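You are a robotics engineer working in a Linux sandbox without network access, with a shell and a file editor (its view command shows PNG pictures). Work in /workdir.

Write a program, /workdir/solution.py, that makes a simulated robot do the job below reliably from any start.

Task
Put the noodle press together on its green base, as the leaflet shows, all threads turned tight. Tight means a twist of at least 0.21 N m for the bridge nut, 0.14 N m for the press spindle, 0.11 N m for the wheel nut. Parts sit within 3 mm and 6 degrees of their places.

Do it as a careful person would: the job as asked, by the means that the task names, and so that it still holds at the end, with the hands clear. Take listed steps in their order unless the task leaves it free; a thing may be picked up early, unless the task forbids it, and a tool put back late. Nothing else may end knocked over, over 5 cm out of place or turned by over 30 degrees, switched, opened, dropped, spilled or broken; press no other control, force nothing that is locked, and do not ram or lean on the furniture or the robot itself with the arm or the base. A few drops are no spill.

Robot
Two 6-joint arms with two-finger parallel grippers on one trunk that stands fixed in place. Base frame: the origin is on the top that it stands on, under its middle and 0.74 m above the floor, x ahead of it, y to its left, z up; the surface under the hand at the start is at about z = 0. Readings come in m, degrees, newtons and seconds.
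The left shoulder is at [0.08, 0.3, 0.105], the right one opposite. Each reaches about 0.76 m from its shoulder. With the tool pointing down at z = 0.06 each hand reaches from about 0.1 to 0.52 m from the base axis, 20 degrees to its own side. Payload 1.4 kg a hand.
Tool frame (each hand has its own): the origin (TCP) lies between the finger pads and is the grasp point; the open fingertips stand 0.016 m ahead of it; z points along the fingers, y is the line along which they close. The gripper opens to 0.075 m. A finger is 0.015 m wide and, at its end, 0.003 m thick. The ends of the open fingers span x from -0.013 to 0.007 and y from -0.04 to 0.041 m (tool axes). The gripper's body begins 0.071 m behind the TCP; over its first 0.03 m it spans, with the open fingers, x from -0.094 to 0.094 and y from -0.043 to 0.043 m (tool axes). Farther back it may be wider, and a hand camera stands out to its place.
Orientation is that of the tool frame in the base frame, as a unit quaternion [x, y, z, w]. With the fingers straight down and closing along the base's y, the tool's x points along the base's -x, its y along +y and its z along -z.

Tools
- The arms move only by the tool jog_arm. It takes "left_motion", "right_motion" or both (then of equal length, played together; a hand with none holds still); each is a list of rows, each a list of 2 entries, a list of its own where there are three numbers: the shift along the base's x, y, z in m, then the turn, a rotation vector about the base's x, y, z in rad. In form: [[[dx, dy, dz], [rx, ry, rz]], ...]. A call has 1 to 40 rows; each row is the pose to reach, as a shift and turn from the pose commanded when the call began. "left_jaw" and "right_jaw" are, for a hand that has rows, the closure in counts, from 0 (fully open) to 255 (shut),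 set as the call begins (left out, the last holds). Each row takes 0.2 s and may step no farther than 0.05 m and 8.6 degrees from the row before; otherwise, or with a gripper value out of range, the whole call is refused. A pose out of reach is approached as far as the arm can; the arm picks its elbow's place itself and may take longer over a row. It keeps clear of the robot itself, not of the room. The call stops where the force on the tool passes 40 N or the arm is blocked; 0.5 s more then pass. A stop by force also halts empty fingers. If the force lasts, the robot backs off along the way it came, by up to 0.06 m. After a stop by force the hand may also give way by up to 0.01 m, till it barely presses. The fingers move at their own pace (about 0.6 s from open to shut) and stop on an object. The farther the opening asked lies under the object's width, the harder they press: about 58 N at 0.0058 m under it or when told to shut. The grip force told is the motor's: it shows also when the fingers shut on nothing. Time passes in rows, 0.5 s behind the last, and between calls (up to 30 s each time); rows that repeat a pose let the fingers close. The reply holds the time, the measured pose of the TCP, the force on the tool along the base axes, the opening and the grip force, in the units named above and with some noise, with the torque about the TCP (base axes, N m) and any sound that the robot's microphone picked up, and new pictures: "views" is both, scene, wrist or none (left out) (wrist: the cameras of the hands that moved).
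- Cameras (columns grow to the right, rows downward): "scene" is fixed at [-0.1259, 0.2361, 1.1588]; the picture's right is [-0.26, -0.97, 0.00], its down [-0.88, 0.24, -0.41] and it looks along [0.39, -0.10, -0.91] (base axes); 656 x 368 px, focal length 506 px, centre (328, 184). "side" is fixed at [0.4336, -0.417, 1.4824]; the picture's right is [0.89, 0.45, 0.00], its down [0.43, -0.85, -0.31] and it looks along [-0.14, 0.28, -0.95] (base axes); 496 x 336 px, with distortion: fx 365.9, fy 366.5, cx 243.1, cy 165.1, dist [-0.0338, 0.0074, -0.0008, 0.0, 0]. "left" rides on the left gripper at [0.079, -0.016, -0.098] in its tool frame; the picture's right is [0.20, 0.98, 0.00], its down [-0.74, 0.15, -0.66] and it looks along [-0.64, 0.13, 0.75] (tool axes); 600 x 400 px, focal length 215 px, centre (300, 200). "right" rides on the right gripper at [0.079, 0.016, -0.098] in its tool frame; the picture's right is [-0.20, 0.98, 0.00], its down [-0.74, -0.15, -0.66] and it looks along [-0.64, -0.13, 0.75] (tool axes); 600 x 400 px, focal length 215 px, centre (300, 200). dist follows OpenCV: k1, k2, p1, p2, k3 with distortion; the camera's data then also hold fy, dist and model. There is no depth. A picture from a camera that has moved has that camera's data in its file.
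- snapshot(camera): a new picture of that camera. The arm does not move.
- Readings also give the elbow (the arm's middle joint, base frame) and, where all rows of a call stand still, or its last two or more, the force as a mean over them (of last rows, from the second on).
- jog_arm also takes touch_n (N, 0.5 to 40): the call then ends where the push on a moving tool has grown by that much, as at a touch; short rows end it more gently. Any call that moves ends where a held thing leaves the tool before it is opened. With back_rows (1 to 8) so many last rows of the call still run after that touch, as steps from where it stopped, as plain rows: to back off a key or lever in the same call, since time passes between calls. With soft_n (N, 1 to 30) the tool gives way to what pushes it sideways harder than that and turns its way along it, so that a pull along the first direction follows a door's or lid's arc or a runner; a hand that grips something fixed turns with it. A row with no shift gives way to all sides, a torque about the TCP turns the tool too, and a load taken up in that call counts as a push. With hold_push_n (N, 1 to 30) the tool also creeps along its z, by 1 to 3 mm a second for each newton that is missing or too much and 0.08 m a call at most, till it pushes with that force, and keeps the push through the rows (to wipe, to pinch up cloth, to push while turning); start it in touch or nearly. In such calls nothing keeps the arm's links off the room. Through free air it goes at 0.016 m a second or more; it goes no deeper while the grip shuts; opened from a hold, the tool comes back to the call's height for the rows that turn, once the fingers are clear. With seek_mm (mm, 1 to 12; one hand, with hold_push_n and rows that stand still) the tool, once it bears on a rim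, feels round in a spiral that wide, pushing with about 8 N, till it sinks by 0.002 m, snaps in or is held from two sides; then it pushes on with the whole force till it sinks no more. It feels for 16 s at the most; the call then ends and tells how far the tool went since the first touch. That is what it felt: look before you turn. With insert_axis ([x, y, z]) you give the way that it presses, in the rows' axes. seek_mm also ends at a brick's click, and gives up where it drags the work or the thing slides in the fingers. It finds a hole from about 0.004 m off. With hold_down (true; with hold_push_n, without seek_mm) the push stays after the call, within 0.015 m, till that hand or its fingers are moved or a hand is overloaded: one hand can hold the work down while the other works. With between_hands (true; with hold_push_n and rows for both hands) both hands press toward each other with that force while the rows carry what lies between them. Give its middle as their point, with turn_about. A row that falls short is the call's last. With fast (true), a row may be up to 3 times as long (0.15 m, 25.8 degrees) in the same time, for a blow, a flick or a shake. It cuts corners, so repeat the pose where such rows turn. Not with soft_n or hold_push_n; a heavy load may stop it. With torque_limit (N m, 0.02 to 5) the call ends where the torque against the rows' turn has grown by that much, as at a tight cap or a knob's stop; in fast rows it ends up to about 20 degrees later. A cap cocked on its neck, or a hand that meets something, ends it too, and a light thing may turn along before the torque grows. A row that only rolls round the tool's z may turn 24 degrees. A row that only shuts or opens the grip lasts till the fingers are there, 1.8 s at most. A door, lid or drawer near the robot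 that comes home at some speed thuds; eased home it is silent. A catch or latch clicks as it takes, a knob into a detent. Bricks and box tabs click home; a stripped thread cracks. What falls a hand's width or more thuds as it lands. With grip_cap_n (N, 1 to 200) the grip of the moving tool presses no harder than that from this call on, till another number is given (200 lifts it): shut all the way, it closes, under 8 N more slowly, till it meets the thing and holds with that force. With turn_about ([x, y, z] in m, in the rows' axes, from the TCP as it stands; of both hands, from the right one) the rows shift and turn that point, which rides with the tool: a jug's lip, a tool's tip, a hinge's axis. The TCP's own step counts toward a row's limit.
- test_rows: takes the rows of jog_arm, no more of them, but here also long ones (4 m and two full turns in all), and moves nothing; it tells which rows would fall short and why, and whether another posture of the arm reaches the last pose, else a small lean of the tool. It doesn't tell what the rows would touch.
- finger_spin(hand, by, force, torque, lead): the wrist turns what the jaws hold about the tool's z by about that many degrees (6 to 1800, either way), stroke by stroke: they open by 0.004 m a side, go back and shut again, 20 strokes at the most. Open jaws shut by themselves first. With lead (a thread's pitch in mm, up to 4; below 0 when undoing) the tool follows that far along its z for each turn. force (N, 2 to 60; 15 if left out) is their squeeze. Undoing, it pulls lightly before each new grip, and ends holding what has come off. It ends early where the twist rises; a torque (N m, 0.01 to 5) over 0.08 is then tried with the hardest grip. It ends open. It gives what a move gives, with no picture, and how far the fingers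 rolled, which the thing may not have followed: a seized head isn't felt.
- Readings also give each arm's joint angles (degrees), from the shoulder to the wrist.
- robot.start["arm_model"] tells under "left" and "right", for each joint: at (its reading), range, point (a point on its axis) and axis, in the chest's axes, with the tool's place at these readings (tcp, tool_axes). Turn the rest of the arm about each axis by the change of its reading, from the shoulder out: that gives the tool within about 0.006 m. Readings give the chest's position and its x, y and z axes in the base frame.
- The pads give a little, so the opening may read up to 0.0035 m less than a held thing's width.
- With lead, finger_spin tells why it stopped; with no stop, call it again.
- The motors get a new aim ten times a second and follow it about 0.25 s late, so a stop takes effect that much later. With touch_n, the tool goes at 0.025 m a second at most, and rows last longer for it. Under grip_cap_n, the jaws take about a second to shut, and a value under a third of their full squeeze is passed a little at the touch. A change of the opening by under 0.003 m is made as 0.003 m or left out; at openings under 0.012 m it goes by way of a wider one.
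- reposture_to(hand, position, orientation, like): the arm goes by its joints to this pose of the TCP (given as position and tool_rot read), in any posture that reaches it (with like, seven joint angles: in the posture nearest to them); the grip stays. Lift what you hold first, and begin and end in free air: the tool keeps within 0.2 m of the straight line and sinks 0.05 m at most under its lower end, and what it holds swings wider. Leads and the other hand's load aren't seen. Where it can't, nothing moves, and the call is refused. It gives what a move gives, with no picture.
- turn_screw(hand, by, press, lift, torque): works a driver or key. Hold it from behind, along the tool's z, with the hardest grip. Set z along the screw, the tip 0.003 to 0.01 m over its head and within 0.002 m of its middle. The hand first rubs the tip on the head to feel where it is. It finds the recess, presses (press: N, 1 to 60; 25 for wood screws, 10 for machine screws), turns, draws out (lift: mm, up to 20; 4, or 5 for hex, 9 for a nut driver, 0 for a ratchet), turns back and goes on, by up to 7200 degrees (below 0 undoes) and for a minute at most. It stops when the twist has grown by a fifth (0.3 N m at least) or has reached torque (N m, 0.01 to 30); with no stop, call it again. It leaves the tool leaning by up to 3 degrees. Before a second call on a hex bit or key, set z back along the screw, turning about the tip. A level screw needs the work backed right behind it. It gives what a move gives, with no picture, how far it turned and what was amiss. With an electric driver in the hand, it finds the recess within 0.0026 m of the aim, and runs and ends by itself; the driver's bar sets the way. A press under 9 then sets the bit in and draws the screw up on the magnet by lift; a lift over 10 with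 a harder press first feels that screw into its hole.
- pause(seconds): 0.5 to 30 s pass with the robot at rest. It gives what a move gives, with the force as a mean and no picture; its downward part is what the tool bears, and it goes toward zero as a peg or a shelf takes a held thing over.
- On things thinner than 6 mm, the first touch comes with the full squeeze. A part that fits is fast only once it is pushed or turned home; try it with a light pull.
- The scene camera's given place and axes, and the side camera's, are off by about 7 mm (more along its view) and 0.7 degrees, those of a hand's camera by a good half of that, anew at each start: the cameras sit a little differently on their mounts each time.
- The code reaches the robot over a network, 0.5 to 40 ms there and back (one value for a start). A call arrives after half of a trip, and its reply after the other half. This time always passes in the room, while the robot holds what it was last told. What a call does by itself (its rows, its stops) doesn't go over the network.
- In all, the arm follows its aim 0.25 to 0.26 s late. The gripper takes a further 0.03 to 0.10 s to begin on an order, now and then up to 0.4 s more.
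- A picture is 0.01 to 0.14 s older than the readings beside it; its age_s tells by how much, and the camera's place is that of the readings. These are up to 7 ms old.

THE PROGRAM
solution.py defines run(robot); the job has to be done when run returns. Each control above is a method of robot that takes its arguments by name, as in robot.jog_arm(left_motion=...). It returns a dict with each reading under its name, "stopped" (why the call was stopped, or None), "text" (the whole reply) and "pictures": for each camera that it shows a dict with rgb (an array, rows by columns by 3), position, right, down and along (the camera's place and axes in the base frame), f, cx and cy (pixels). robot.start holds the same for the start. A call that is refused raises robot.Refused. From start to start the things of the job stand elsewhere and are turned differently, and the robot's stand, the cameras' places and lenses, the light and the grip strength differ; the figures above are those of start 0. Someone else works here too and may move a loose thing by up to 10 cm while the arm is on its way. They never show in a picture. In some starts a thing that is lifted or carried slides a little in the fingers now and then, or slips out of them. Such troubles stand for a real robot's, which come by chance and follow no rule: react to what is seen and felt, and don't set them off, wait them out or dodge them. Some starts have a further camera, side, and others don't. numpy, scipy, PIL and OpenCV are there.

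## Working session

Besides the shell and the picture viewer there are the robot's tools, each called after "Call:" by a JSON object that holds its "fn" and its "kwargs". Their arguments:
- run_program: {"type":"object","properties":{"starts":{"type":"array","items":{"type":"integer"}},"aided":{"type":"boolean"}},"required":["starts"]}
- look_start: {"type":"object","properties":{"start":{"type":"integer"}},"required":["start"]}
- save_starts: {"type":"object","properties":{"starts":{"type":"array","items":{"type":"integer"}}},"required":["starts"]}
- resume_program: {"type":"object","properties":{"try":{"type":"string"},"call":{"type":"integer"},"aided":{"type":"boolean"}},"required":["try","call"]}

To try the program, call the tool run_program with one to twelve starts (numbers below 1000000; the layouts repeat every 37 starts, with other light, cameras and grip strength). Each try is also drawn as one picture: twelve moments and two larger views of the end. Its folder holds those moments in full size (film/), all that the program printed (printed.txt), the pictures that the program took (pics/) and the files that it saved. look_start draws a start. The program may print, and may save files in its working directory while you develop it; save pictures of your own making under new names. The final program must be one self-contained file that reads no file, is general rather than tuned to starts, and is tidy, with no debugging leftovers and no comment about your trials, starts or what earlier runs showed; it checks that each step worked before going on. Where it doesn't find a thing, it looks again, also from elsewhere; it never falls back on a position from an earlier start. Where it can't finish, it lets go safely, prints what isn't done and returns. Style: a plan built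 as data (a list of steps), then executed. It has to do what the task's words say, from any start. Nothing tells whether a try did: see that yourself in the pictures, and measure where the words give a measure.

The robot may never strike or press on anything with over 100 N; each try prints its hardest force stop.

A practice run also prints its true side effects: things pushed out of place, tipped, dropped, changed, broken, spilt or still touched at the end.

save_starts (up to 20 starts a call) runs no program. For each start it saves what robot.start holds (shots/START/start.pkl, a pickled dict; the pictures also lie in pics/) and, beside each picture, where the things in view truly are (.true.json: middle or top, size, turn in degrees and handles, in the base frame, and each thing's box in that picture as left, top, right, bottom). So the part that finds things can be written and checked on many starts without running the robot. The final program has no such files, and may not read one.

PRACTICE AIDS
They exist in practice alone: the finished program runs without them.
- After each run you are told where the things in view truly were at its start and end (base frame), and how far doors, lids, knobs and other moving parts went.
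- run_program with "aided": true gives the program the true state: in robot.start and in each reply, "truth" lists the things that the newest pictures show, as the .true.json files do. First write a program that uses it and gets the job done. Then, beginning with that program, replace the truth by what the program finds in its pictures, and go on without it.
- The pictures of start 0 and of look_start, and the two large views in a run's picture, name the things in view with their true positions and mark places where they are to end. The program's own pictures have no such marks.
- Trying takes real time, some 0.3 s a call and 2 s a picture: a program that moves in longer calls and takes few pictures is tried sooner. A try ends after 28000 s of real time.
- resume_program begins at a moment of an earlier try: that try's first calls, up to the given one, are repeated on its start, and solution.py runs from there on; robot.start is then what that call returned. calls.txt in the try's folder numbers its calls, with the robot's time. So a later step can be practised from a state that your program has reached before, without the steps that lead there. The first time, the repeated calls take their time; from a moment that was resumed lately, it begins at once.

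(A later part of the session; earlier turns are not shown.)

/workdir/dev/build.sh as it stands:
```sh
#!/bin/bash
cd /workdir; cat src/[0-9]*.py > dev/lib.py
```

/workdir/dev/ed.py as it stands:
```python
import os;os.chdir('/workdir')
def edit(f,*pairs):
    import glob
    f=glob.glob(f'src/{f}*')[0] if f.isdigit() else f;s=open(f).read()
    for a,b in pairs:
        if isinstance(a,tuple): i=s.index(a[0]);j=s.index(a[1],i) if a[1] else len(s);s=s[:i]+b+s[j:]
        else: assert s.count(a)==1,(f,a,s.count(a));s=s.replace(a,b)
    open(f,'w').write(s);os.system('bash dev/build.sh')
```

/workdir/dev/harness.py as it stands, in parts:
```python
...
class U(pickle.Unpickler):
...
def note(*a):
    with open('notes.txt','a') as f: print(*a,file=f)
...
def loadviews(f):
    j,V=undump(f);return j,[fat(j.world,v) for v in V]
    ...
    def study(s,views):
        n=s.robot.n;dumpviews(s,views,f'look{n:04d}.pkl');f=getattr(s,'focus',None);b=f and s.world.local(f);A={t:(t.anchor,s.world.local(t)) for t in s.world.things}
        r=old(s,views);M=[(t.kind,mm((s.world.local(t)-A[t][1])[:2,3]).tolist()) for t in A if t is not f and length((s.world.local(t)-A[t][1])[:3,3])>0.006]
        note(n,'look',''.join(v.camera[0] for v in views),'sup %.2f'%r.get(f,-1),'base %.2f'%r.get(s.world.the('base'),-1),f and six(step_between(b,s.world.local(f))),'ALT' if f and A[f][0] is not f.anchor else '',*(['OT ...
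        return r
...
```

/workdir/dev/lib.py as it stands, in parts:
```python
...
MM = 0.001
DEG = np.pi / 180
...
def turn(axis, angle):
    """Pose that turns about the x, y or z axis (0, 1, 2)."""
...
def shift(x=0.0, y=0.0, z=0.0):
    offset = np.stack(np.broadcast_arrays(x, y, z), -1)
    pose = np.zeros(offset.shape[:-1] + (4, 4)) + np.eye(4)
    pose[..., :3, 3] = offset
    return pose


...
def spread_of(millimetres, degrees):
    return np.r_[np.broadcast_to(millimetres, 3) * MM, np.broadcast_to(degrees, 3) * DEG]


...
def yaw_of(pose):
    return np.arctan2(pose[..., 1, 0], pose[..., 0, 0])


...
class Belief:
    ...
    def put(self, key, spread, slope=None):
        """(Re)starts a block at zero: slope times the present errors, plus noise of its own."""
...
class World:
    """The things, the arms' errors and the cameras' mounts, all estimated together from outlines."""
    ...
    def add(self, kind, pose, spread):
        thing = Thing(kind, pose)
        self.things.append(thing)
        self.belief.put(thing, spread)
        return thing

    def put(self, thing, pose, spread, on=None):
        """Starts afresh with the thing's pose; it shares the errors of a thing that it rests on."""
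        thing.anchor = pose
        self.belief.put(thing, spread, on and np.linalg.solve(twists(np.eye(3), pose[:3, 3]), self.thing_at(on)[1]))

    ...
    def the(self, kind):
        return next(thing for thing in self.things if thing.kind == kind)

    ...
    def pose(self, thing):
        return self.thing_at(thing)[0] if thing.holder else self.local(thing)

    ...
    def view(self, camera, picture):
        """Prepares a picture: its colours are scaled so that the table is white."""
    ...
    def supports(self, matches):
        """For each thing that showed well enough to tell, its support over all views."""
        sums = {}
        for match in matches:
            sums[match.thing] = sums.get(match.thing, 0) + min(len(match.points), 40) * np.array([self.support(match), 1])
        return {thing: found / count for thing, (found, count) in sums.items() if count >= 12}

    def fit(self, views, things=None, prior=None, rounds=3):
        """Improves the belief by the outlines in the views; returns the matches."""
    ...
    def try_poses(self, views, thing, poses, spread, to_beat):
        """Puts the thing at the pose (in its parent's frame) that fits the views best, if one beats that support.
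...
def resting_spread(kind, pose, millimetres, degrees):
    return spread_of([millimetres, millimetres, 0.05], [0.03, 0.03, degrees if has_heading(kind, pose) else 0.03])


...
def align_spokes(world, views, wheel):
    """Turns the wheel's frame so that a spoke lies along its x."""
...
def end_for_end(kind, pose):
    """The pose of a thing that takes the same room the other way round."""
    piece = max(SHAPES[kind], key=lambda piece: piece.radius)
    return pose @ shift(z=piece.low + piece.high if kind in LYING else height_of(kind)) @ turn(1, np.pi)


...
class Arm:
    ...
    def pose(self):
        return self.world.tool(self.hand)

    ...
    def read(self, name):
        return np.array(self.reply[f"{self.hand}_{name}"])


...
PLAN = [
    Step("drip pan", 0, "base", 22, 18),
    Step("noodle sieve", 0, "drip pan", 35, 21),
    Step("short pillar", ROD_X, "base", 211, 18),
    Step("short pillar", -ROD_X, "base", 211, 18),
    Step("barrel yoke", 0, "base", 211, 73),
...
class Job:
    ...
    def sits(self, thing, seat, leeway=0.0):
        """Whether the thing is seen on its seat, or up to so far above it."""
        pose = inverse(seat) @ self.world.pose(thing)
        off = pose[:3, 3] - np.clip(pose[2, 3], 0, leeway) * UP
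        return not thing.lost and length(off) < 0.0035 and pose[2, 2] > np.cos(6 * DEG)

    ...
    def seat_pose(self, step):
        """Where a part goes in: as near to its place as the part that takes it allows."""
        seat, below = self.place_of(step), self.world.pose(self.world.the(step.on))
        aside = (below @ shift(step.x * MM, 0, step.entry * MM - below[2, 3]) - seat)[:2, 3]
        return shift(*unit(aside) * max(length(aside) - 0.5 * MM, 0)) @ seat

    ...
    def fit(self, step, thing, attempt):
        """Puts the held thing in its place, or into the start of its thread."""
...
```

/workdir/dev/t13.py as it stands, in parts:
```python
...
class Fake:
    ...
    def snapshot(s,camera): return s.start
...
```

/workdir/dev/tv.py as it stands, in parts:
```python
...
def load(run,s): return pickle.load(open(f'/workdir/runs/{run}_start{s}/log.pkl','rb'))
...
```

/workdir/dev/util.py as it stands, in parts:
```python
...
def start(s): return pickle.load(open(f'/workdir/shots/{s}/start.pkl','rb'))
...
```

View /workdir/v/a.png

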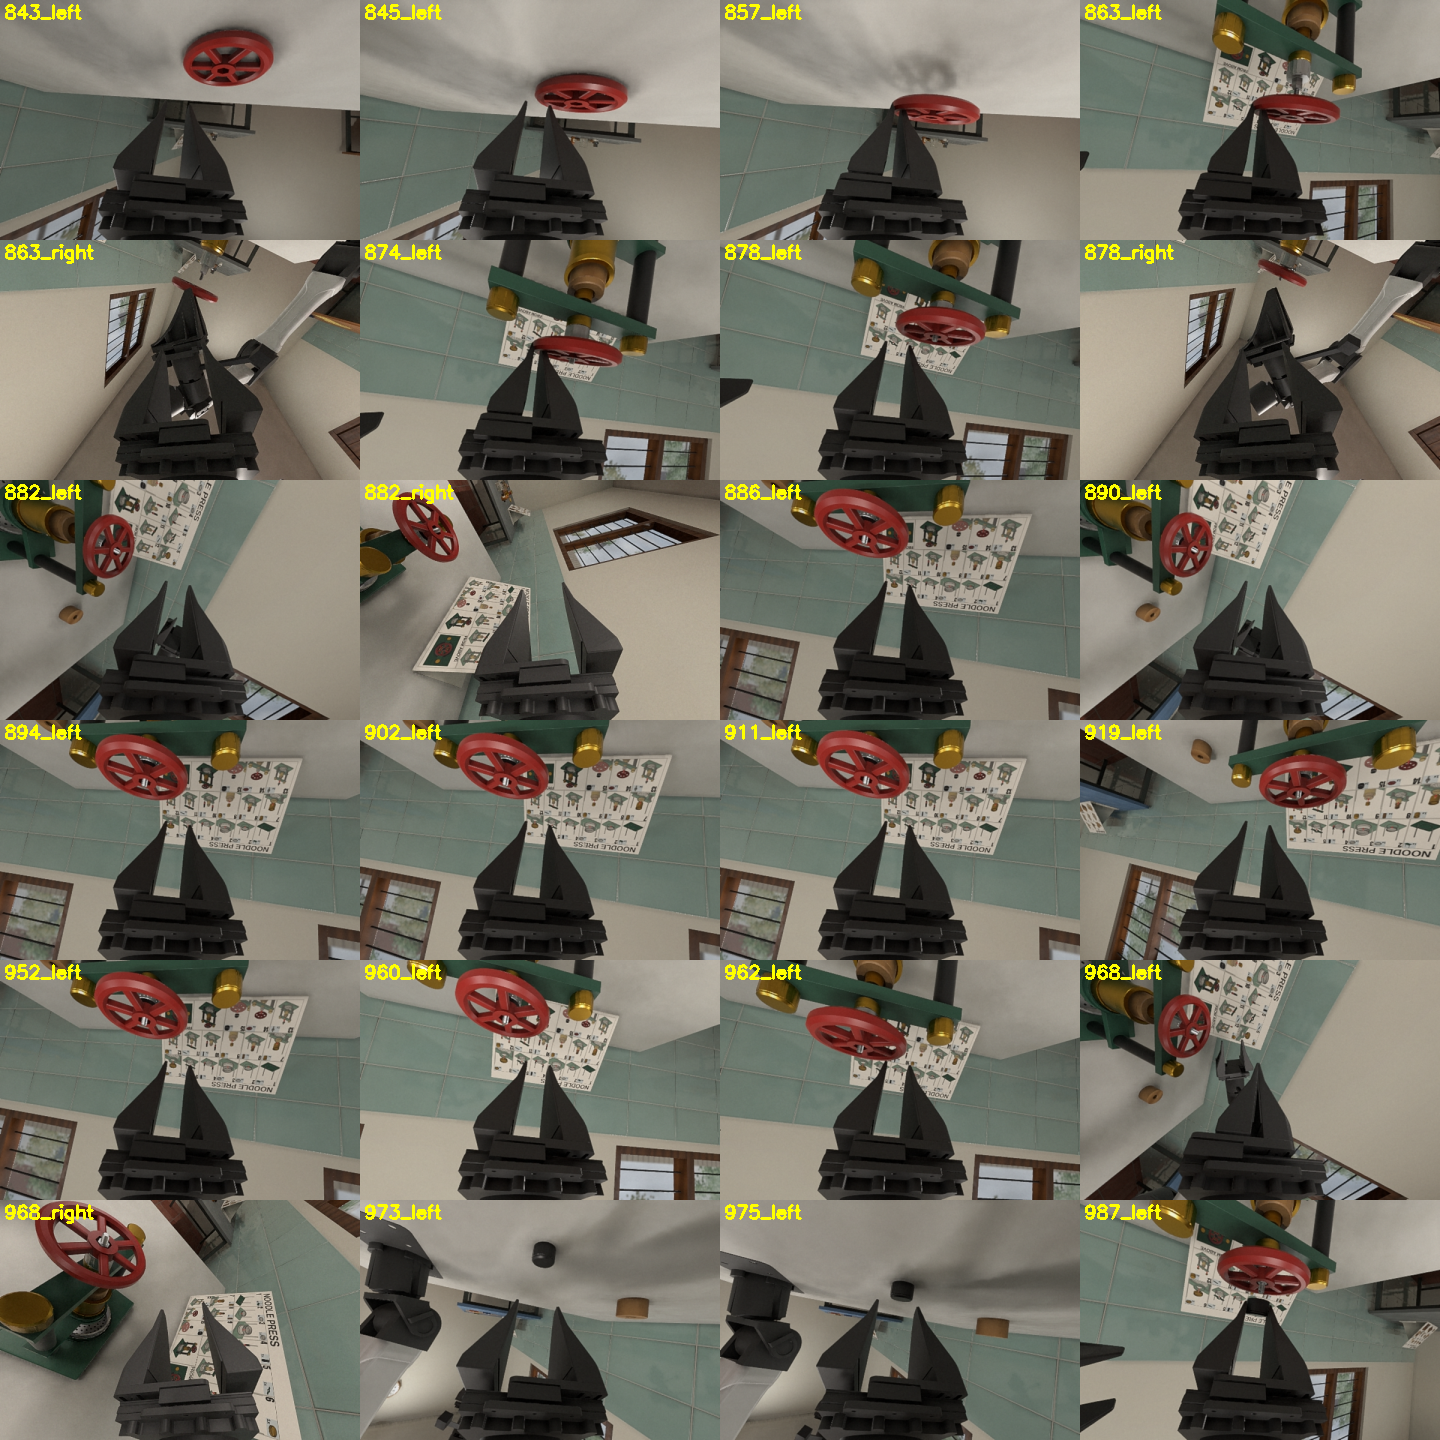

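```bash
cd /workdir && grep -n "def try_poses" -A32 src/30_vision.py; cat dev/told.py; for s in 212 214; do grep -v -E "s (jog_arm|test_rows|snapshot)$" runs/071_start$s/calls.txt | head -5; done; sed -n '/^def resume/,/^def /p' dev/harness.py; grep -n "def settle_attitude" -A22 src/40_find.py
```

```text
473:    def try_poses(self, views, thing, poses, spread, to_beat):
474-        """Puts the thing at the pose (in its parent's frame) that fits the views best, if one beats that support.
475-
476-        Of poses that fit about equally well it takes the first.  Gives that one's support, or else 0.
477-        """
478-        before, best = self.belief, (0.0, self.belief, thing.anchor)
479-        for pose in poses:
480-            self.belief = before.copy()
481-            self.put(thing, pose, spread)
482-            support = self.supports(self.fit(views, [thing])).get(thing, 0)
483-            if support > to_beat:
484-                best, to_beat = (support, self.belief, pose), support + 0.03
485-        support, self.belief, thing.anchor = best
486-        return support
487-
488-    def fit_mount(self, views):
489-        """Finds how a hand's camera sits on its gripper from the gripper's outline."""
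490-        hand, prior = views[0].camera, self.prior()
491-        points, tangents = gripper_contour(hand, views[0].stances[hand].opening)
492-
493-        def outline():
494-            seen = inverse(self.mount(hand))
495-            pixels = views[0].project(carry(seen, points))
496-            return pixels, unit(views[0].project(carry(seen, points + 1e-4 * tangents)) - pixels)[:, ::-1] * [-1, 1]
497-
498-        trials = np.mgrid[-10:10.1:1, -10:10.1:1, -16:16.1:1.6].reshape(3, -1).T * MM
499-        pixels = views[0].project(carry(inverse(self.mounts[hand]), points) - trials[:, None])
500-        shade = cv2.GaussianBlur(np.mean([np.log(view.rgb.mean(2) + 0.1) for view in views], 0), (0, 0), 2)
501-        rise = (sample(np.dstack(np.gradient(shade)[::-1]), pixels) * outline()[1]).sum(2)
502-        self.belief.mean[self.belief.index["mount", hand][:3]] = trials[np.clip(rise, -0.02, 0.06).mean(1).argmax()]
503-        for reach in (4, 3, 2):
504-            pixels, normals = outline()
505-            scores = [view.edge_scores(pixels, normals, np.full(len(points), "gripper"), reach) for view in views]
from harness import *
from scipy.spatial.transform import Rotation as R
import sys
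def track(d):
    C={}
    for n,name,k,r in readlog(d):
        if name!='jog_arm': continue
        for h in SIDE:
            P=np.array(r[h+'_position']);Q=R.from_quat(r[h+'_tool_rot']);m=k.get(h+'_motion')
            if h not in C or (m and (r['stopped'] or 'out of reach' in r['text'] or 'hold_push_n' in k)): C[h]=P,Q;tag='RESET'
            elif m: C[h]=C[h][0]+m[-1][0],R.from_rotvec(m[-1][1])*C[h][1];tag=''
            if m: yield n,h,(C[h][0]-P)*1000,(C[h][1]*Q.inv()).as_rotvec()/DEG,r,len(m),tag,np.array(m[-1][0])*1000
if __name__=='__main__':
    a,b=int(sys.argv[2]),int(sys.argv[3])
    for n,h,dp,dr,r,l,tag,m in track(sys.argv[1]):
        if a<=n<=b and h.startswith(sys.argv[4]): print(n,h[0],l,m.round(),dp.round(),dr.round(1),r[h+'_joint angles'],r[h+'_force'],tag)
def resume(robot,d,n):
    r=Rec(robot,n);job=undump(f'/workdir/runs/{d}/state{n:04d}.pkl',r);job.mishaps=Trouble,robot.Refused,ValueError;trace();return job
def tr(job,kind):
336:def settle_attitude(world, views, thing):
337-    """Tells from close views whether a thing is propped up on something, and which end of it is which."""
338-    kind, pose = thing.kind, world.pose(thing)
339-    if len(SHAPES[kind]) > 1:
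340-        world.try_poses(views, thing, [pose, end_for_end(kind, pose)], spread_of([2, 2, 1], [1.5, 1.5, 4]), 0)
341-    support = world.supports(world.fit(views, [thing])).get(thing, 1)
342-    world.try_poses(views, thing, [world.pose(thing)], spread_of(5, 8), support + 0.12)
343-    if kind in MARKS and sum(mark_vote(world, view, thing) for view in views) < 0:
344-        world.put(thing, end_for_end(kind, world.pose(thing)), resting_spread(kind, pose, 1.5, 2))
345-
346-
347-NEARBY, ANYWHERE = 0.14, 2.0
348-PERCH = 12 * MM
349-
350-
351-def least_support(kind):
352-    """The support from which a thing counts as found; bare steel shows poorly against the table."""
353-    return 0.35 if colour_of(kind) == "steel" else 0.5
354-
355-
356-def propped(kind, pose):
357-    """The ways in which a thing that would lie so may have one side up on an edge, or lie on top of something low."""
358-    middle, headings = shift(*middle_of(kind, pose)), turn(2, np.arange(10) * 72 * DEG)
```

```bash
cd /workdir && ls runs/071_start212/pics | grep png | sort -n | awk -F_ '$1>=560' | sed 's/.png//' | tr '\n' ' '; echo; ls runs/071_start214/pics | grep png | sort -n | awk -F_ '$1>=480 && $1<760' | sed 's/.png//'| tr '\n' ' '; cat runs/071_start214/pics/$(ls runs/071_start214/pics | grep json | sed -n 100p)
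```

```text
562_left 564_left 569_left 573_left 573_right 575_left 575_right 584_left 584_right 588_left 588_right 593_left 595_left 599_left 603_left 603_right 605_left 605_right 611_left 611_right 613_left 613_right 614_left 614_right 625_left 625_right 631_left 633_left 637_left 642_left 642_right 644_left 644_right 649_left 649_right 655_left 655_right 663_left 663_right 724_left 724_right 731_left 733_left 741_left 746_left 746_right 748_left 748_right 752_left 752_right 758_left 758_right 767_left 767_right 823_left 823_right 828_left 830_left 833_left 835_left 839_left 843_left 843_right 845_left 845_right 853_left 853_right 858_left 861_left 864_left 866_left 871_left 876_left 876_right 878_left 878_right 886_left 886_right 892_left 892_right 896_left 896_right 901_left 901_right 948_left 948_right 953_left 955_left 966_left 968_left 971_left 975_left 979_left 981_left 985_left 989_left 991_left 996_left 999_left 999_right 1001_left 1001_right 1007_left 1007_right 1011_left 1011_right 1016_left 1018_left 1026_left 1030_left 1030_right 1032_left 1032_right 1036_left 1036_right 1042_left 1042_right 1051_left 1051_right 1108_left 1108_right 
481_left 481_right 485_left 485_right 491_left 493_left 501_left 504_left 504_right 506_left 506_right 512_left 512_right 516_left 516_right 522_left 522_right 524_left 524_right 531_left 531_right 536_left 536_right 537_left 537_right 542_left 542_right 557_right 559_right 567_right 570_left 570_right 572_left 572_right 579_left 579_right 586_left 588_left 592_left 596_left 596_right 598_left 598_right 603_left 603_right 611_left 611_right 618_left 618_right 679_left 679_right 684_right 686_right 691_right 694_left 694_right 696_left 696_right 700_left 700_right 706_left 706_right 713_left 713_right {"position": [0.2441, -0.029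, 0.1737], "right": [0.1965, 0.9753, 0.1004], "down": [0.2908, -0.1558, 0.944], "along": [0.9364, -0.1563, -0.3142], "f": 214.9, "cx": 300.0, "cy": 200.0, "age_s": 0.031}
```

```bash
cd /workdir && t(){ awk -v a=$2 -v b=$3 '$1>=a && $1<=b {printf "%s:%.1f%s ", $1,$2-p,($4=="jog_arm"?"":"("$4")")} {p=$2}' runs/071_start$1/calls.txt; echo; echo; }; t 212 625 665; t 212 724 769; t 214 579 620;  t 214 679 715; python - <<'E'
import cv2,numpy as np
N=['953_left','955_left','966_left','968_left','971_left','975_left','979_left','981_left','985_left','989_left','991_left','996_left']
ims=[]
for n in N:
    im=cv2.resize(cv2.imread(f'/workdir/runs/071_start212/pics/{n}.png'),(360,240),interpolation=cv2.INTER_AREA);cv2.putText(im,n,(4,18),0,.6,(0,255,255),2);ims.append(im)
cv2.imwrite('/workdir/v/a.png',np.vstack([np.hstack(ims[i:i+4]) for i in range(0,len(ims),4)]))
E
```

```text
625:4.2 626:6.3 627:4.2 628:6.2 629:3.9 630:6.6 631:4.1 632:5.8 633:4.2 634:5.6 635:4.2 636:5.7 637:4.2 638:7.5 639:4.2 640:7.3 641:4.2 642:6.8 643:3.9 644:7.1 645:4.2 646:6.6 647:4.1 648:6.8 649:4.1 650:7.0 651:4.2 652:7.4 653:4.2 654:7.9 655:4.2 656:6.9 657:3.6 658:2.8 659:2.2 660:2.9 661:1.9 662:2.4 663:2.1 664:2.4 665:0.7 

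724:4.5 725:7.8 726:4.5 727:7.6 728:4.5 729:5.6 730:4.7 731:6.3 732:4.6 733:7.7 734:4.6 735:7.7 736:4.6 737:0.7 738:7.2 739:4.6 740:7.3 741:4.6 742:8.9 743:4.4 744:8.5 745:4.6 746:8.1 747:4.6 748:7.0 749:4.0 750:2.7 751:2.2 752:2.5 753:2.0 754:2.3 755:2.2 756:2.4 757:2.2 758:2.4 759:0.7 760:1.0 761:1.5 762:0.8 763:1.8 764:4.4 765:1.7 766:3.6 767:0.7 768:4.8 769:0.8 

579:0.9 580:6.9 581:4.3 582:0.7 583:7.8 584:4.3 585:8.1 586:4.6 587:9.1 588:4.6 589:9.3 590:4.6 591:7.8 592:4.5 593:0.7 594:8.2 595:4.5 596:0.8 597:6.5 598:4.8 599:8.5 600:4.5 601:0.8 602:7.3 603:4.5 604:9.4 605:4.6 606:7.2 607:4.3 608:9.0 609:4.7 610:7.2 611:4.1 612:0.8 613:2.7 614:2.2 615:2.5 616:2.1 617:2.6 618:2.1 619:2.6 620:1.3 

679:7.7 680:4.6 681:7.7 682:4.5 683:7.2 684:4.5 685:5.9 686:4.6 687:6.3 688:4.6 689:6.5 690:4.5 691:8.2 692:4.5 693:0.7 694:7.4 695:4.5 696:7.4 697:4.4 698:5.2 699:3.6 700:2.7 701:2.1 702:0.8 703:2.5 704:2.3 705:2.8 706:2.1 707:2.6 708:0.7 709:1.0 710:1.5 711:0.7 712:1.8 713:4.8 714:5.2 715:2.1 
```

View /workdir/v/a.png

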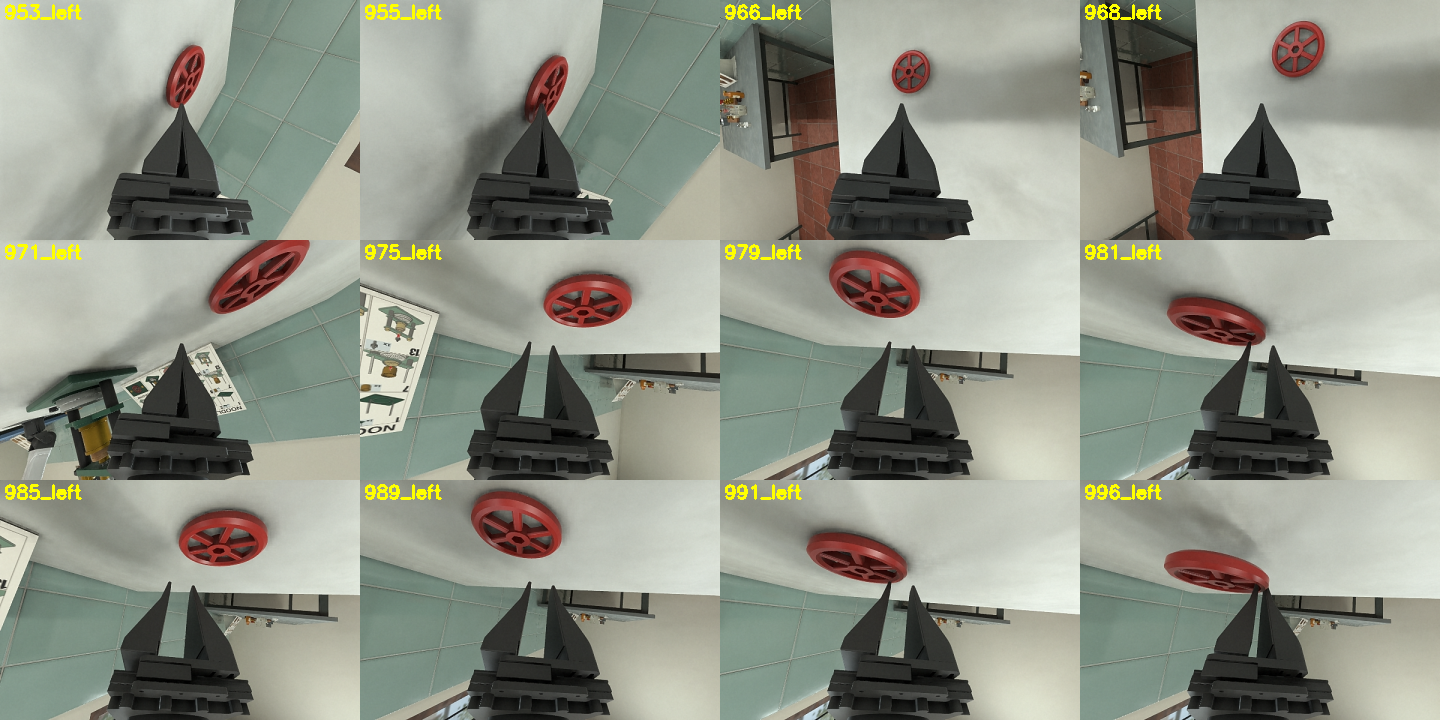

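```bash
cd /workdir && t(){ awk -v a=$2 -v b=$3 '$1>=a && $1<=b {printf "%s:%.1f%s ", $1,$2-p,($4=="jog_arm"?"":"("$4")")} {p=$2}' runs/071_start$1/calls.txt; echo; echo; }; t 212 560 610; t 212 660 712; t 214 515 562;  t 214 615 660; head -3 runs/071_start212/calls.txt; ls runs/071_start212/pics | grep png | sort -n | head -40 | tr '\n' ' '; head -30 runs/071_start212/calls.txt | tr '\n' ';'
```

```text
560:0.7 561:2.5 562:0.8 563:1.7 564:1.7 565:0.7 566:0.8 567:0.7 568:0.8 569:0.7 570:0.8 571:0.7 572:1.0 573:1.6 574:0.7 575:1.9 576:4.1 577:0.1(test_rows) 578:0.7 579:3.8 580:0.7 581:1.7 582:0.7 583:1.5 584:1.5 585:1.7 586:0.8 587:5.6 588:4.9 589:1.7 590:0.8 591:1.9 592:0.8 593:1.2 594:0.8 595:0.7 596:1.4 597:0.7 598:5.8 599:1.3 600:1.4 601:0.9 602:1.8 603:0.7 604:2.0 605:4.4 606:1.7 607:0.8 608:5.4 609:4.7 610:1.8 

660:2.9 661:1.9 662:2.4 663:2.1 664:2.4 665:0.7 666:1.0 667:1.6 668:0.7 669:1.9 670:4.6 671:1.7 672:0.8 673:4.8 674:0.7 675:1.7 676:0.7 677:1.5 678:0.8 679:0.7 680:0.8 681:0.7 682:1.5 683:1.8 684:0.7 685:5.1 686:1.6 687:4.8 688:1.7 689:0.7 690:2.1 691:0.7 692:1.5 693:1.4 694:1.4 695:0.7 696:6.4 697:1.4 698:0.9 699:1.0 700:1.5 701:0.8 702:1.7 703:4.5 704:1.5 705:0.8 706:5.2 707:4.8 708:1.8 709:0.7 710:1.9 711:0.8 712:8.0 

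515:0.7 516:1.5 517:1.7 518:0.7 519:5.6 520:3.7 521:0.7 522:1.8 523:0.8 524:1.1 525:1.6 526:0.7 527:0.8 528:0.9 529:1.5 530:0.8 531:1.8 532:5.7 533:0.0(test_rows) 534:0.7 535:3.0 536:0.7 537:1.7 538:0.7 539:1.5 540:1.4 541:1.7 542:0.8 543:5.3 544:3.8 545:4.6 546:0.8 547:1.8 548:0.7 549:1.2 550:0.8 551:1.3 552:0.7 553:0.8 554:5.7 555:1.4 556:0.7 557:0.8 558:1.0 559:1.5 560:0.7 561:1.8 562:4.4 

615:2.5 616:2.1 617:2.6 618:2.1 619:2.6 620:1.3 621:0.9 622:1.6 623:0.7 624:1.7 625:3.9 626:0.7 627:3.0 628:0.7 629:1.9 630:0.7 631:1.5 632:0.8 633:1.5 634:1.7 635:0.7 636:6.2 637:5.1 638:0.7 639:2.5 640:0.7 641:1.8 642:1.3 643:0.8 644:0.7 645:6.2 646:1.3 647:0.8 648:1.4 649:1.5 650:0.7 651:1.8 652:4.8 653:0.8 654:5.1 655:5.3 656:0.7 657:2.1 658:0.7 659:8.8 660:4.6 

1 3.0 s jog_arm
2 6.0 s jog_arm
3 8.6 s jog_arm
000_left.png 000_right.png 000_scene.png 000_side.png 007_right.png 009_right.png 012_right.png 014_right.png 019_right.png 022_right.png 027_left.png 030_left.png 032_left.png 035_left.png 040_left.png 043_left.png 047_scene.png 048_side.png 053_left.png 056_left.png 061_left.png 066_left.png 066_right.png 069_left.png 069_right.png 082_left.png 082_right.png 083_left.png 083_right.png 095_left.png 095_right.png 102_left.png 104_left.png 112_left.png 116_left.png 116_right.png 118_left.png 118_right.png 125_left.png 125_right.png 1 3.0 s jog_arm;2 6.0 s jog_arm;3 8.6 s jog_arm;4 11.3 s jog_arm;5 12.1 s jog_arm;6 14.4 s jog_arm;7 15.2 s jog_arm;8 17.9 s jog_arm;9 18.7 s jog_arm;10 20.9 s jog_arm;11 21.6 s jog_arm;12 26.0 s jog_arm;13 27.4 s jog_arm;14 30.5 s jog_arm;15 31.3 s jog_arm;16 34.7 s jog_arm;17 35.5 s jog_arm;18 40.0 s jog_arm;19 41.1 s jog_arm;20 43.9 s jog_arm;21 44.6 s jog_arm;22 47.2 s jog_arm;23 48.0 s jog_arm;24 50.7 s jog_arm;25 51.5 s jog_arm;26 53.6 s jog_arm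;27 54.4 s jog_arm;28 58.8 s jog_arm;29 60.1 s jog_arm;30 63.3 s jog_arm;
```

```bash
cd /workdir && cat > solution.py <<'E'
def run(robot):
    print(robot.start["stopped"]); print(robot.start["text"][:1200])
    robot.snapshot(camera="scene")
E
```

```text
(no output)
```

Call:
{"fn": "resume_program", "kwargs": {"try": "071_start214", "call": 543}}

```text
start 214: the program ran to its end; ended at 879 s after 1 calls; force stops 0; side effects: np nut1 is still touched; picture: runs/072_start214/film.png
truly, at the start (base frame, m): drip pan middle [0.125, 0.056, 0.009], turned 85.0 degrees; noodle sieve middle [0.192, 0.231, 0.013], turned -121.0 degrees; barrel yoke middle [0.392, 0.232, 0.008], turned -82.0 degrees; noodle die middle [0.301, -0.266, 0.007], turned 129.0 degrees; dough barrel middle [0.204, -0.135, 0.03], turned 167.0 degrees; wooden plunger middle [0.303, -0.47, 0.04], turned -42.0 degrees; thrust pad middle [0.322, -0.361, 0.009], turned 32.0 degrees; press bridge middle [0.545, 0.245, 0.012], turned 102.0 degrees; short pillar middle [0.127, -0.051, 0.028], turned 70.0 degrees; tall pillar middle [0.394, -0.253, 0.05], turned -95.0 degrees; short pillar middle [0.48, -0.134, 0.028], turned -152.0 degrees; tall pillar middle [0.467, -0.225, 0.05], turned -77.0 degrees; hand wheel middle [0.5, 0.469, 0.006], turned 109.0 degrees; bridge nut middle [0.508, -0.307, 0.01], turned -160.0 degrees; bridge nut middle [0.125, -0.231, 0.01], turned 142.0 degrees; press spindle middle [0.438, -0.459, 0.013], turned 174.0 degrees
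truly, at the end (base frame, m): drip pan middle [0.36, -0.051, 0.027], turned 43.0 degrees; noodle sieve middle [0.361, -0.052, 0.034], turned -86.0 degrees; barrel yoke middle [0.36, -0.049, 0.081], turned -90.0 degrees; noodle die middle [0.36, -0.05, 0.09], turned 119.0 degrees; dough barrel middle [0.359, -0.05, 0.116], turned 167.0 degrees; wooden plunger middle [0.359, -0.05, 0.126], turned 39.0 degrees; thrust pad middle [0.36, -0.049, 0.167], turned 82.0 degrees; press bridge middle [0.36, -0.051, 0.195], turned 90.0 degrees; short pillar middle [0.361, -0.132, 0.046], turned 99.0 degrees; tall pillar middle [0.361, -0.132, 0.133], turned -76.0 degrees; short pillar middle [0.361, 0.032, 0.046], turned -130.0 degrees; tall pillar middle [0.361, 0.032, 0.133], turned -47.0 degrees; hand wheel middle [0.5, 0.469, 0.006], turned 109.0 degrees; bridge nut middle [0.508, -0.307, 0.01], turned -160.0 degrees; bridge nut middle [0.394, -0.17, 0.339], turned -26.0 degrees; press spindle middle [0.438, -0.459, 0.013], turned 174.0 degrees
None
time: 879.3
left_position: [0.389, -0.165, 0.3528]
left_tool_rot: [-0.347, 0.772, -0.359, 0.394]
left_force: [-0.9, 0.1, -1.4]
left_torque: [-0.07, -0.02, -0.06]
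left_gripper_width: 0.0269
left_finger_force: 59.9
left_joint angles: [61.7, 41.0, 0.0, 18.2, 64.4, 128.4, 89.0]
left_elbow: [0.1519, 0.13, 0.304]
left hand out of reach, approached as far as the arm can: row 23 (row 23: the arm can't take that pose from this posture; short by 0.009 m and 3.0 degrees)
right_position: [0.2141, -0.4827, 0.2926]
right_tool_rot: [0.392, 0.843, -0.154, 0.333]
right_force: [0.9, 0.4, -0.2]
right_torque: [0.01, -0.01, -0.03]
right_gripper_width: 0.0445
right_finger_force: 0.1
right_joint angles: [-49.9, -25.3, 0.0, 91.3, 70.8, 89.9, 0.0]
right_elbow: [0.0, -0.2289, 0.3441]
left joints allow a turn about the tool's z of: [0.0, -20.0]
chest position: [0.0, -0.0, 0.1048]
chest axes: [[1.0, 0.0, 0.0], [0.0, 1.0, 0.0], [0.0, 0.0, 1.0]]
```

```bash
cd /workdir && cp dev/good071.py solution.py
```

```text
(no output)
```

```bash
cd /workdir/dev && export OMP_NUM_THREADS=1 && cat > spokes.py <<'E'
from harness import *
import glob,re
for d in sorted(glob.glob('/workdir/runs/056_start*')):
    if not os.path.exists(d+'/notes.txt'): continue
    L=open(d+'/notes.txt').read().split('STEP 16')[0].split('STEP 15')[-1].splitlines()
    n=[int(l.split()[0]) for l in L if ' look ' in l]
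    f=f'{d}/look{n[-1]:04d}.pkl'
    if not os.path.exists(f): print(d,'no dump');continue
    j,V=loadviews(f);w=j.world;t=w.the('hand wheel');step=PLAN[15];seat=j.seat_pose(step)
    sup=Job.study(j,V).get(t,.65);y=lambda:round((yaw_of(w.pose(t))/DEG)%60,1);a=y()
    poses=list(seat@shift(z=np.linspace(step.turn,step.entry-step.seat,3)*MM))
    r=w.try_poses(V,t,[seat,*poses],spread_of(4,4),max(sup-.05,.4));b=y()
    align_spokes(w,V,t);print(d[-3:],'seen',a,'after try_poses',b,'realigned',y(),'sits',j.sits(t,seat),round(r,2))
E
timeout 200 python spokes.py
```

```text
/workdir/runs/056_start147 no dump
/workdir/runs/056_start157 no dump
/workdir/runs/056_start158 no dump
/workdir/runs/056_start159 no dump
/workdir/runs/056_start160 no dump
/workdir/runs/056_start161 no dump
/workdir/runs/056_start162 no dump
/workdir/runs/056_start163 no dump
/workdir/runs/056_start164 no dump
/workdir/runs/056_start165 no dump
/workdir/runs/056_start179 no dump
/workdir/runs/056_start182 no dump
```

```bash
cd /workdir && ls runs/*/look*.pkl 2>/dev/null | awk -F/ '{print $2}' | uniq -c; ls cache | head; ls runs/056_start147 | tr '\n' ' ' | cut -c1-600; sed -n '/^class World/,/def try_poses/p' src/30_vision.py | grep -n "def " ; grep -n "def view" -A16 src/30_vision.py; grep -n "def note" -A14 src/30_vision.py
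```

```text
      7 057_start162
     14 058_start162
006_start10.pkl
006_start11.pkl
006_start2.pkl
006_start3.pkl
006_start4.pkl
006_start5.pkl
006_start6.pkl
006_start7.pkl
006_start8.pkl
006_start9.pkl
calls.txt film film.png log.pkl notes.txt printed.txt solution.py survey.pkl 
4:    def __init__(self):
14:    def note(self, reply):
29:    def add(self, kind, pose, spread):
35:    def put(self, thing, pose, spread, on=None):
40:    def lose(self, thing):
47:    def present(self):
50:    def the(self, kind):
53:    def hand_over(self, thing, holder, spread):
59:    def pinch(self, thing, points):
66:    def loosen(self, thing, spread, pivot=None):
73:    def arm_at(self, hand, q):
83:    def tool_at(self, stance):
88:    def camera_at(self, view):
94:    def thing_at(self, thing, stances=None):
100:    def frame_at(self, stance):
103:    def mount(self, camera):
106:    def local(self, thing):
109:    def pose(self, thing):
112:    def tool(self, hand):
115:    def view(self, camera, picture):
135:    def outlines(self, view, things):
168:    def robot_balls(self, view):
176:    def pixel_slopes(self, view, camera, points, normals):
183:    def match(self, view, thing, outline):
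204:    def misfit(self, match, camera=None):
212:    def adjust(self, prior, matches, softness):
231:    def prior(self):
234:    def support(self, match):
238:    def supports(self, matches):
245:    def fit(self, views, things=None, prior=None, rounds=3):
255:    def try_poses(self, views, thing, poses, spread, to_beat):
333:    def view(self, camera, picture):
334-        """Prepares a picture: its colours are scaled so that the table is white."""
335-        if camera not in self.mounts:
336-            axes = np.array([picture["right"], picture["down"], picture["along"]]).T
337-            self.mounts[camera] = make_pose(picture["position"], Rotation.from_matrix(axes).as_matrix())
338-            self.belief.put(("mount", camera), 1.8 * MOUNT_SPREAD)
339-        view = View(camera, picture, self.stances)
340-        view.mask_gripper(self.mount(camera) if camera in SIDE else None)
341-        pose = self.camera_at(view)[0]
342-        pixels = np.mgrid[4:view.size[0]:8, 4:view.size[1]:8].reshape(2, -1).T
343-        rays = view.rays(pixels) @ pose[:3, :3].T
344-        spots = pose[:3, 3] - rays * pose[2, 3] / np.minimum(rays[:, 2:], -1e-3)
345-        rgb = cv2.blur(view.raw, (3, 3))[pixels[:, 1], pixels[:, 0]].astype(float)
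346-        plain = (rgb.min(1) > 0.72 * rgb.max(1)) & (rgb[:, 1] < 1.12 * rgb[:, 0]) & (rgb.max(1) < 248) & (rgb.min(1) > 60)
347-        table = rgb[plain & view.is_open(pixels, 12) & (length(spots[:, :2] - [0.33, 0]) < 0.6)]
348-        if len(table) > 100 or camera not in self.white:
349-            self.white[camera] = np.median(table if len(table) else rgb, 0)
232:    def note(self, reply):
233-        """Takes in the arms' readings.  Earlier stances are forgotten unless a kept view needs them."""
234-        for hand in SIDE:
235-            new, old = Stance(hand, read_joints(hand, reply), reply[hand + "_gripper_width"]), self.stances.get(hand)
236-            slope, kept = np.zeros((6, len(self.belief.mean))), 0.0
237-            if old:
238-                kept = 0.98 * np.exp(-length(new.q - old.q) / 0.5)
239-                slope[:, self.belief.index[old]] = kept * np.eye(6)
240-            error = slope @ self.belief.mean
241-            self.belief.put(new, STANCE_SPREAD * np.sqrt(1 - kept**2), slope)
242-            self.belief.mean[self.belief.index[new]] = error
243-            self.stances = {**self.stances, hand: new}
244-        needed = {stance for owner in [self, *self.kept] for stance in owner.stances.values()}
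245-        self.belief.drop(*[key for key in self.belief.index if isinstance(key, Stance) and key not in needed])
246-
```

```bash
cd /workdir/dev && export OMP_NUM_THREADS=1 && cat > spokes.py <<'E'
from harness import *
import glob,json
from PIL import Image
start=pickle.load(open(sorted(glob.glob('/workdir/shots/*/start.pkl'))[0],'rb'))
for names in (['882_left','882_right'],['886_left'],['890_left','890_right'],['894_left'],['948_left','948_right'],['952_left'],['956_left','956_right'],['960_left']):
    w=World();w.note(start);w.robot_balls=lambda view:np.array([[9,9,9,.001]])
    V=[]
    for n in names:
        p=json.load(open(f'/workdir/runs/071_start206/pics/{n}.json'));p['rgb']=np.array(Image.open(f'/workdir/runs/071_start206/pics/{n}.png').convert('RGB'))
        V.append(w.view('c'+n,p));w.belief.put(('mount','c'+n),spread_of(6,4))
    seat=shift(.359,.15,.225)@turn(2,90*DEG);w.add('hand wheel',seat@shift(z=.004),spread_of(2,4));t=w.things[-1]
    for _ in range(3): sup=w.supports(w.fit(V)).get(t,0)
    y=lambda:round((yaw_of(w.pose(t))/DEG)%60,1)
    align_spokes(w,V,t);a=y()
    r=w.try_poses(V,t,[seat,*(seat@shift(z=np.linspace(9,22,3)*MM))],spread_of(4,4),max(sup-.05,.4));b=y()
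    align_spokes(w,V,t);print(names,'support %.2f'%sup,'seen',a,'| after try_poses',b,'| realigned',y())
E
timeout 200 python spokes.py
```

```text
['882_left', '882_right'] support 0.97 seen 56.9 | after try_poses 32.9 | realigned 56.6
['886_left'] support 0.47 seen 56.2 | after try_poses 27.5 | realigned 58.0
['890_left', '890_right'] support 0.99 seen 56.7 | after try_poses 32.7 | realigned 56.4
['894_left'] support 0.99 seen 57.3 | after try_poses 29.5 | realigned 57.4
['948_left', '948_right'] support 0.97 seen 56.8 | after try_poses 32.7 | realigned 56.6
['952_left'] support 0.95 seen 57.3 | after try_poses 32.2 | realigned 56.8
['956_left', '956_right'] support 0.97 seen 57.4 | after try_poses 29.7 | realigned 57.5
['960_left'] support 0.70 seen 52.6 | after try_poses 52.6 | realigned 52.6
```

```bash
cd /workdir/dev && export OMP_NUM_THREADS=1 && python - <<'E'
from ed import edit
edit('70',('''            thing.lost = False
        thing.fitted = self.sits(thing, seat, step.turn * MM * bool(step.torque))
''','''            thing.lost = False
            if thing.kind == "hand wheel":
                align_spokes(world, self.views, thing)
        thing.fitted = self.sits(thing, seat, step.turn * MM * bool(step.torque))
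'''))
edit('40',('''        world.put(thing, end_for_end(kind, world.pose(thing)), resting_spread(kind, pose, 1.5, 2))
''','''        world.put(thing, end_for_end(kind, world.pose(thing)), resting_spread(kind, pose, 1.5, 2))
    if kind == "hand wheel":
        align_spokes(world, views, thing)
'''))
E
cd /workdir; python dev/lint.py; diff dev/good071.py dev/lib.py; grep -n "settle_attitude\|^MARKS\|^TUMBLING\|^LYING" -A1 src/*.py | head -40; cp dev/lib.py solution.py; cp dev/lib.py dev/good073.py; python -c "import solution; print(solution.run)"; grep -n -i -E "start ?[0-9]|trial|earlier run|debug|open\(|pickle|import " solution.py; rm -rf runs/071_start20[7-9]/pics runs/071_start21*/pics
```

```text
lines 2781 longest 140 over130 13
1275a1276,1277
>     if kind == "hand wheel":
>         align_spokes(world, views, thing)
2411a2414,2415
>             if thing.kind == "hand wheel":
>                 align_spokes(world, self.views, thing)
src/40_find.py:9:LYING = {"press spindle"}
src/40_find.py-10-BARS = {"barrel yoke", "press bridge"}
--
src/40_find.py:12:TUMBLING = {"short pillar", "tall pillar", "noodle die", "dough barrel", "wooden plunger", "thrust pad", "bridge nut", "wheel nut"}
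src/40_find.py-13-# Openings that tell one end of a thing from the other: their radius, and whether they are in its top.
src/40_find.py:14:MARKS = {"wooden plunger": (0.0105, True), "bridge nut": (0.004, False), "wheel nut": (0.0035, False)}
src/40_find.py-15-
--
src/40_find.py:336:def settle_attitude(world, views, thing):
src/40_find.py-337-    """Tells from close views whether a thing is propped up on something, and which end of it is which."""
--
src/70_job.py:216:            settle_attitude(world, world.kept, thing)
src/70_job.py-217-
<function run at 0x7f4b23c3a840>
6:import re
7:from collections import namedtuple
8:from contextlib import contextmanager, suppress
9:from dataclasses import dataclass
10:from functools import lru_cache, partial
11:from itertools import compress, product
13:import cv2
14:import numpy as np
15:from scipy.linalg import cho_factor, cho_solve
16:from scipy.ndimage import gaussian_filter, gaussian_filter1d, maximum_filter1d
17:from scipy.spatial.transform import Rotation
473:    def is_open(self, pixels, margin=3.0):
748:        table = rgb[plain & view.is_open(pixels, 12) & (length(spots[:, :2] - [0.33, 0]) < 0.6)]
774:            shown = (carry(seen, placed)[:, 2] > 0.02) & view.is_open(pixels) & ~balls_hide(robot, eye, placed)
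899:        trials = np.mgrid[-10:10.1:1, -10:10.1:1, -16:16.1:1.6].reshape(3, -1).T * MM
900:        pixels = views[0].project(carry(inverse(self.mounts[hand]), points) - trials[:, None])
903:        self.belief.mean[self.belief.index["mount", hand][:3]] = trials[np.clip(rise, -0.02, 0.06).mean(1).argmax()]
972:        if cv2.contourArea(contour) > 12 and view.is_open(contour[:, 0], 2.9).mean() > 0.85:
1118:        shown = view.is_open(pixels)
1239:        wave += ((red - 0.4) * view.is_open(pixels) * np.exp(6j * angles) / length(seen) ** 2).sum()
1258:    shown = view.is_open(pixels).all(0)
```

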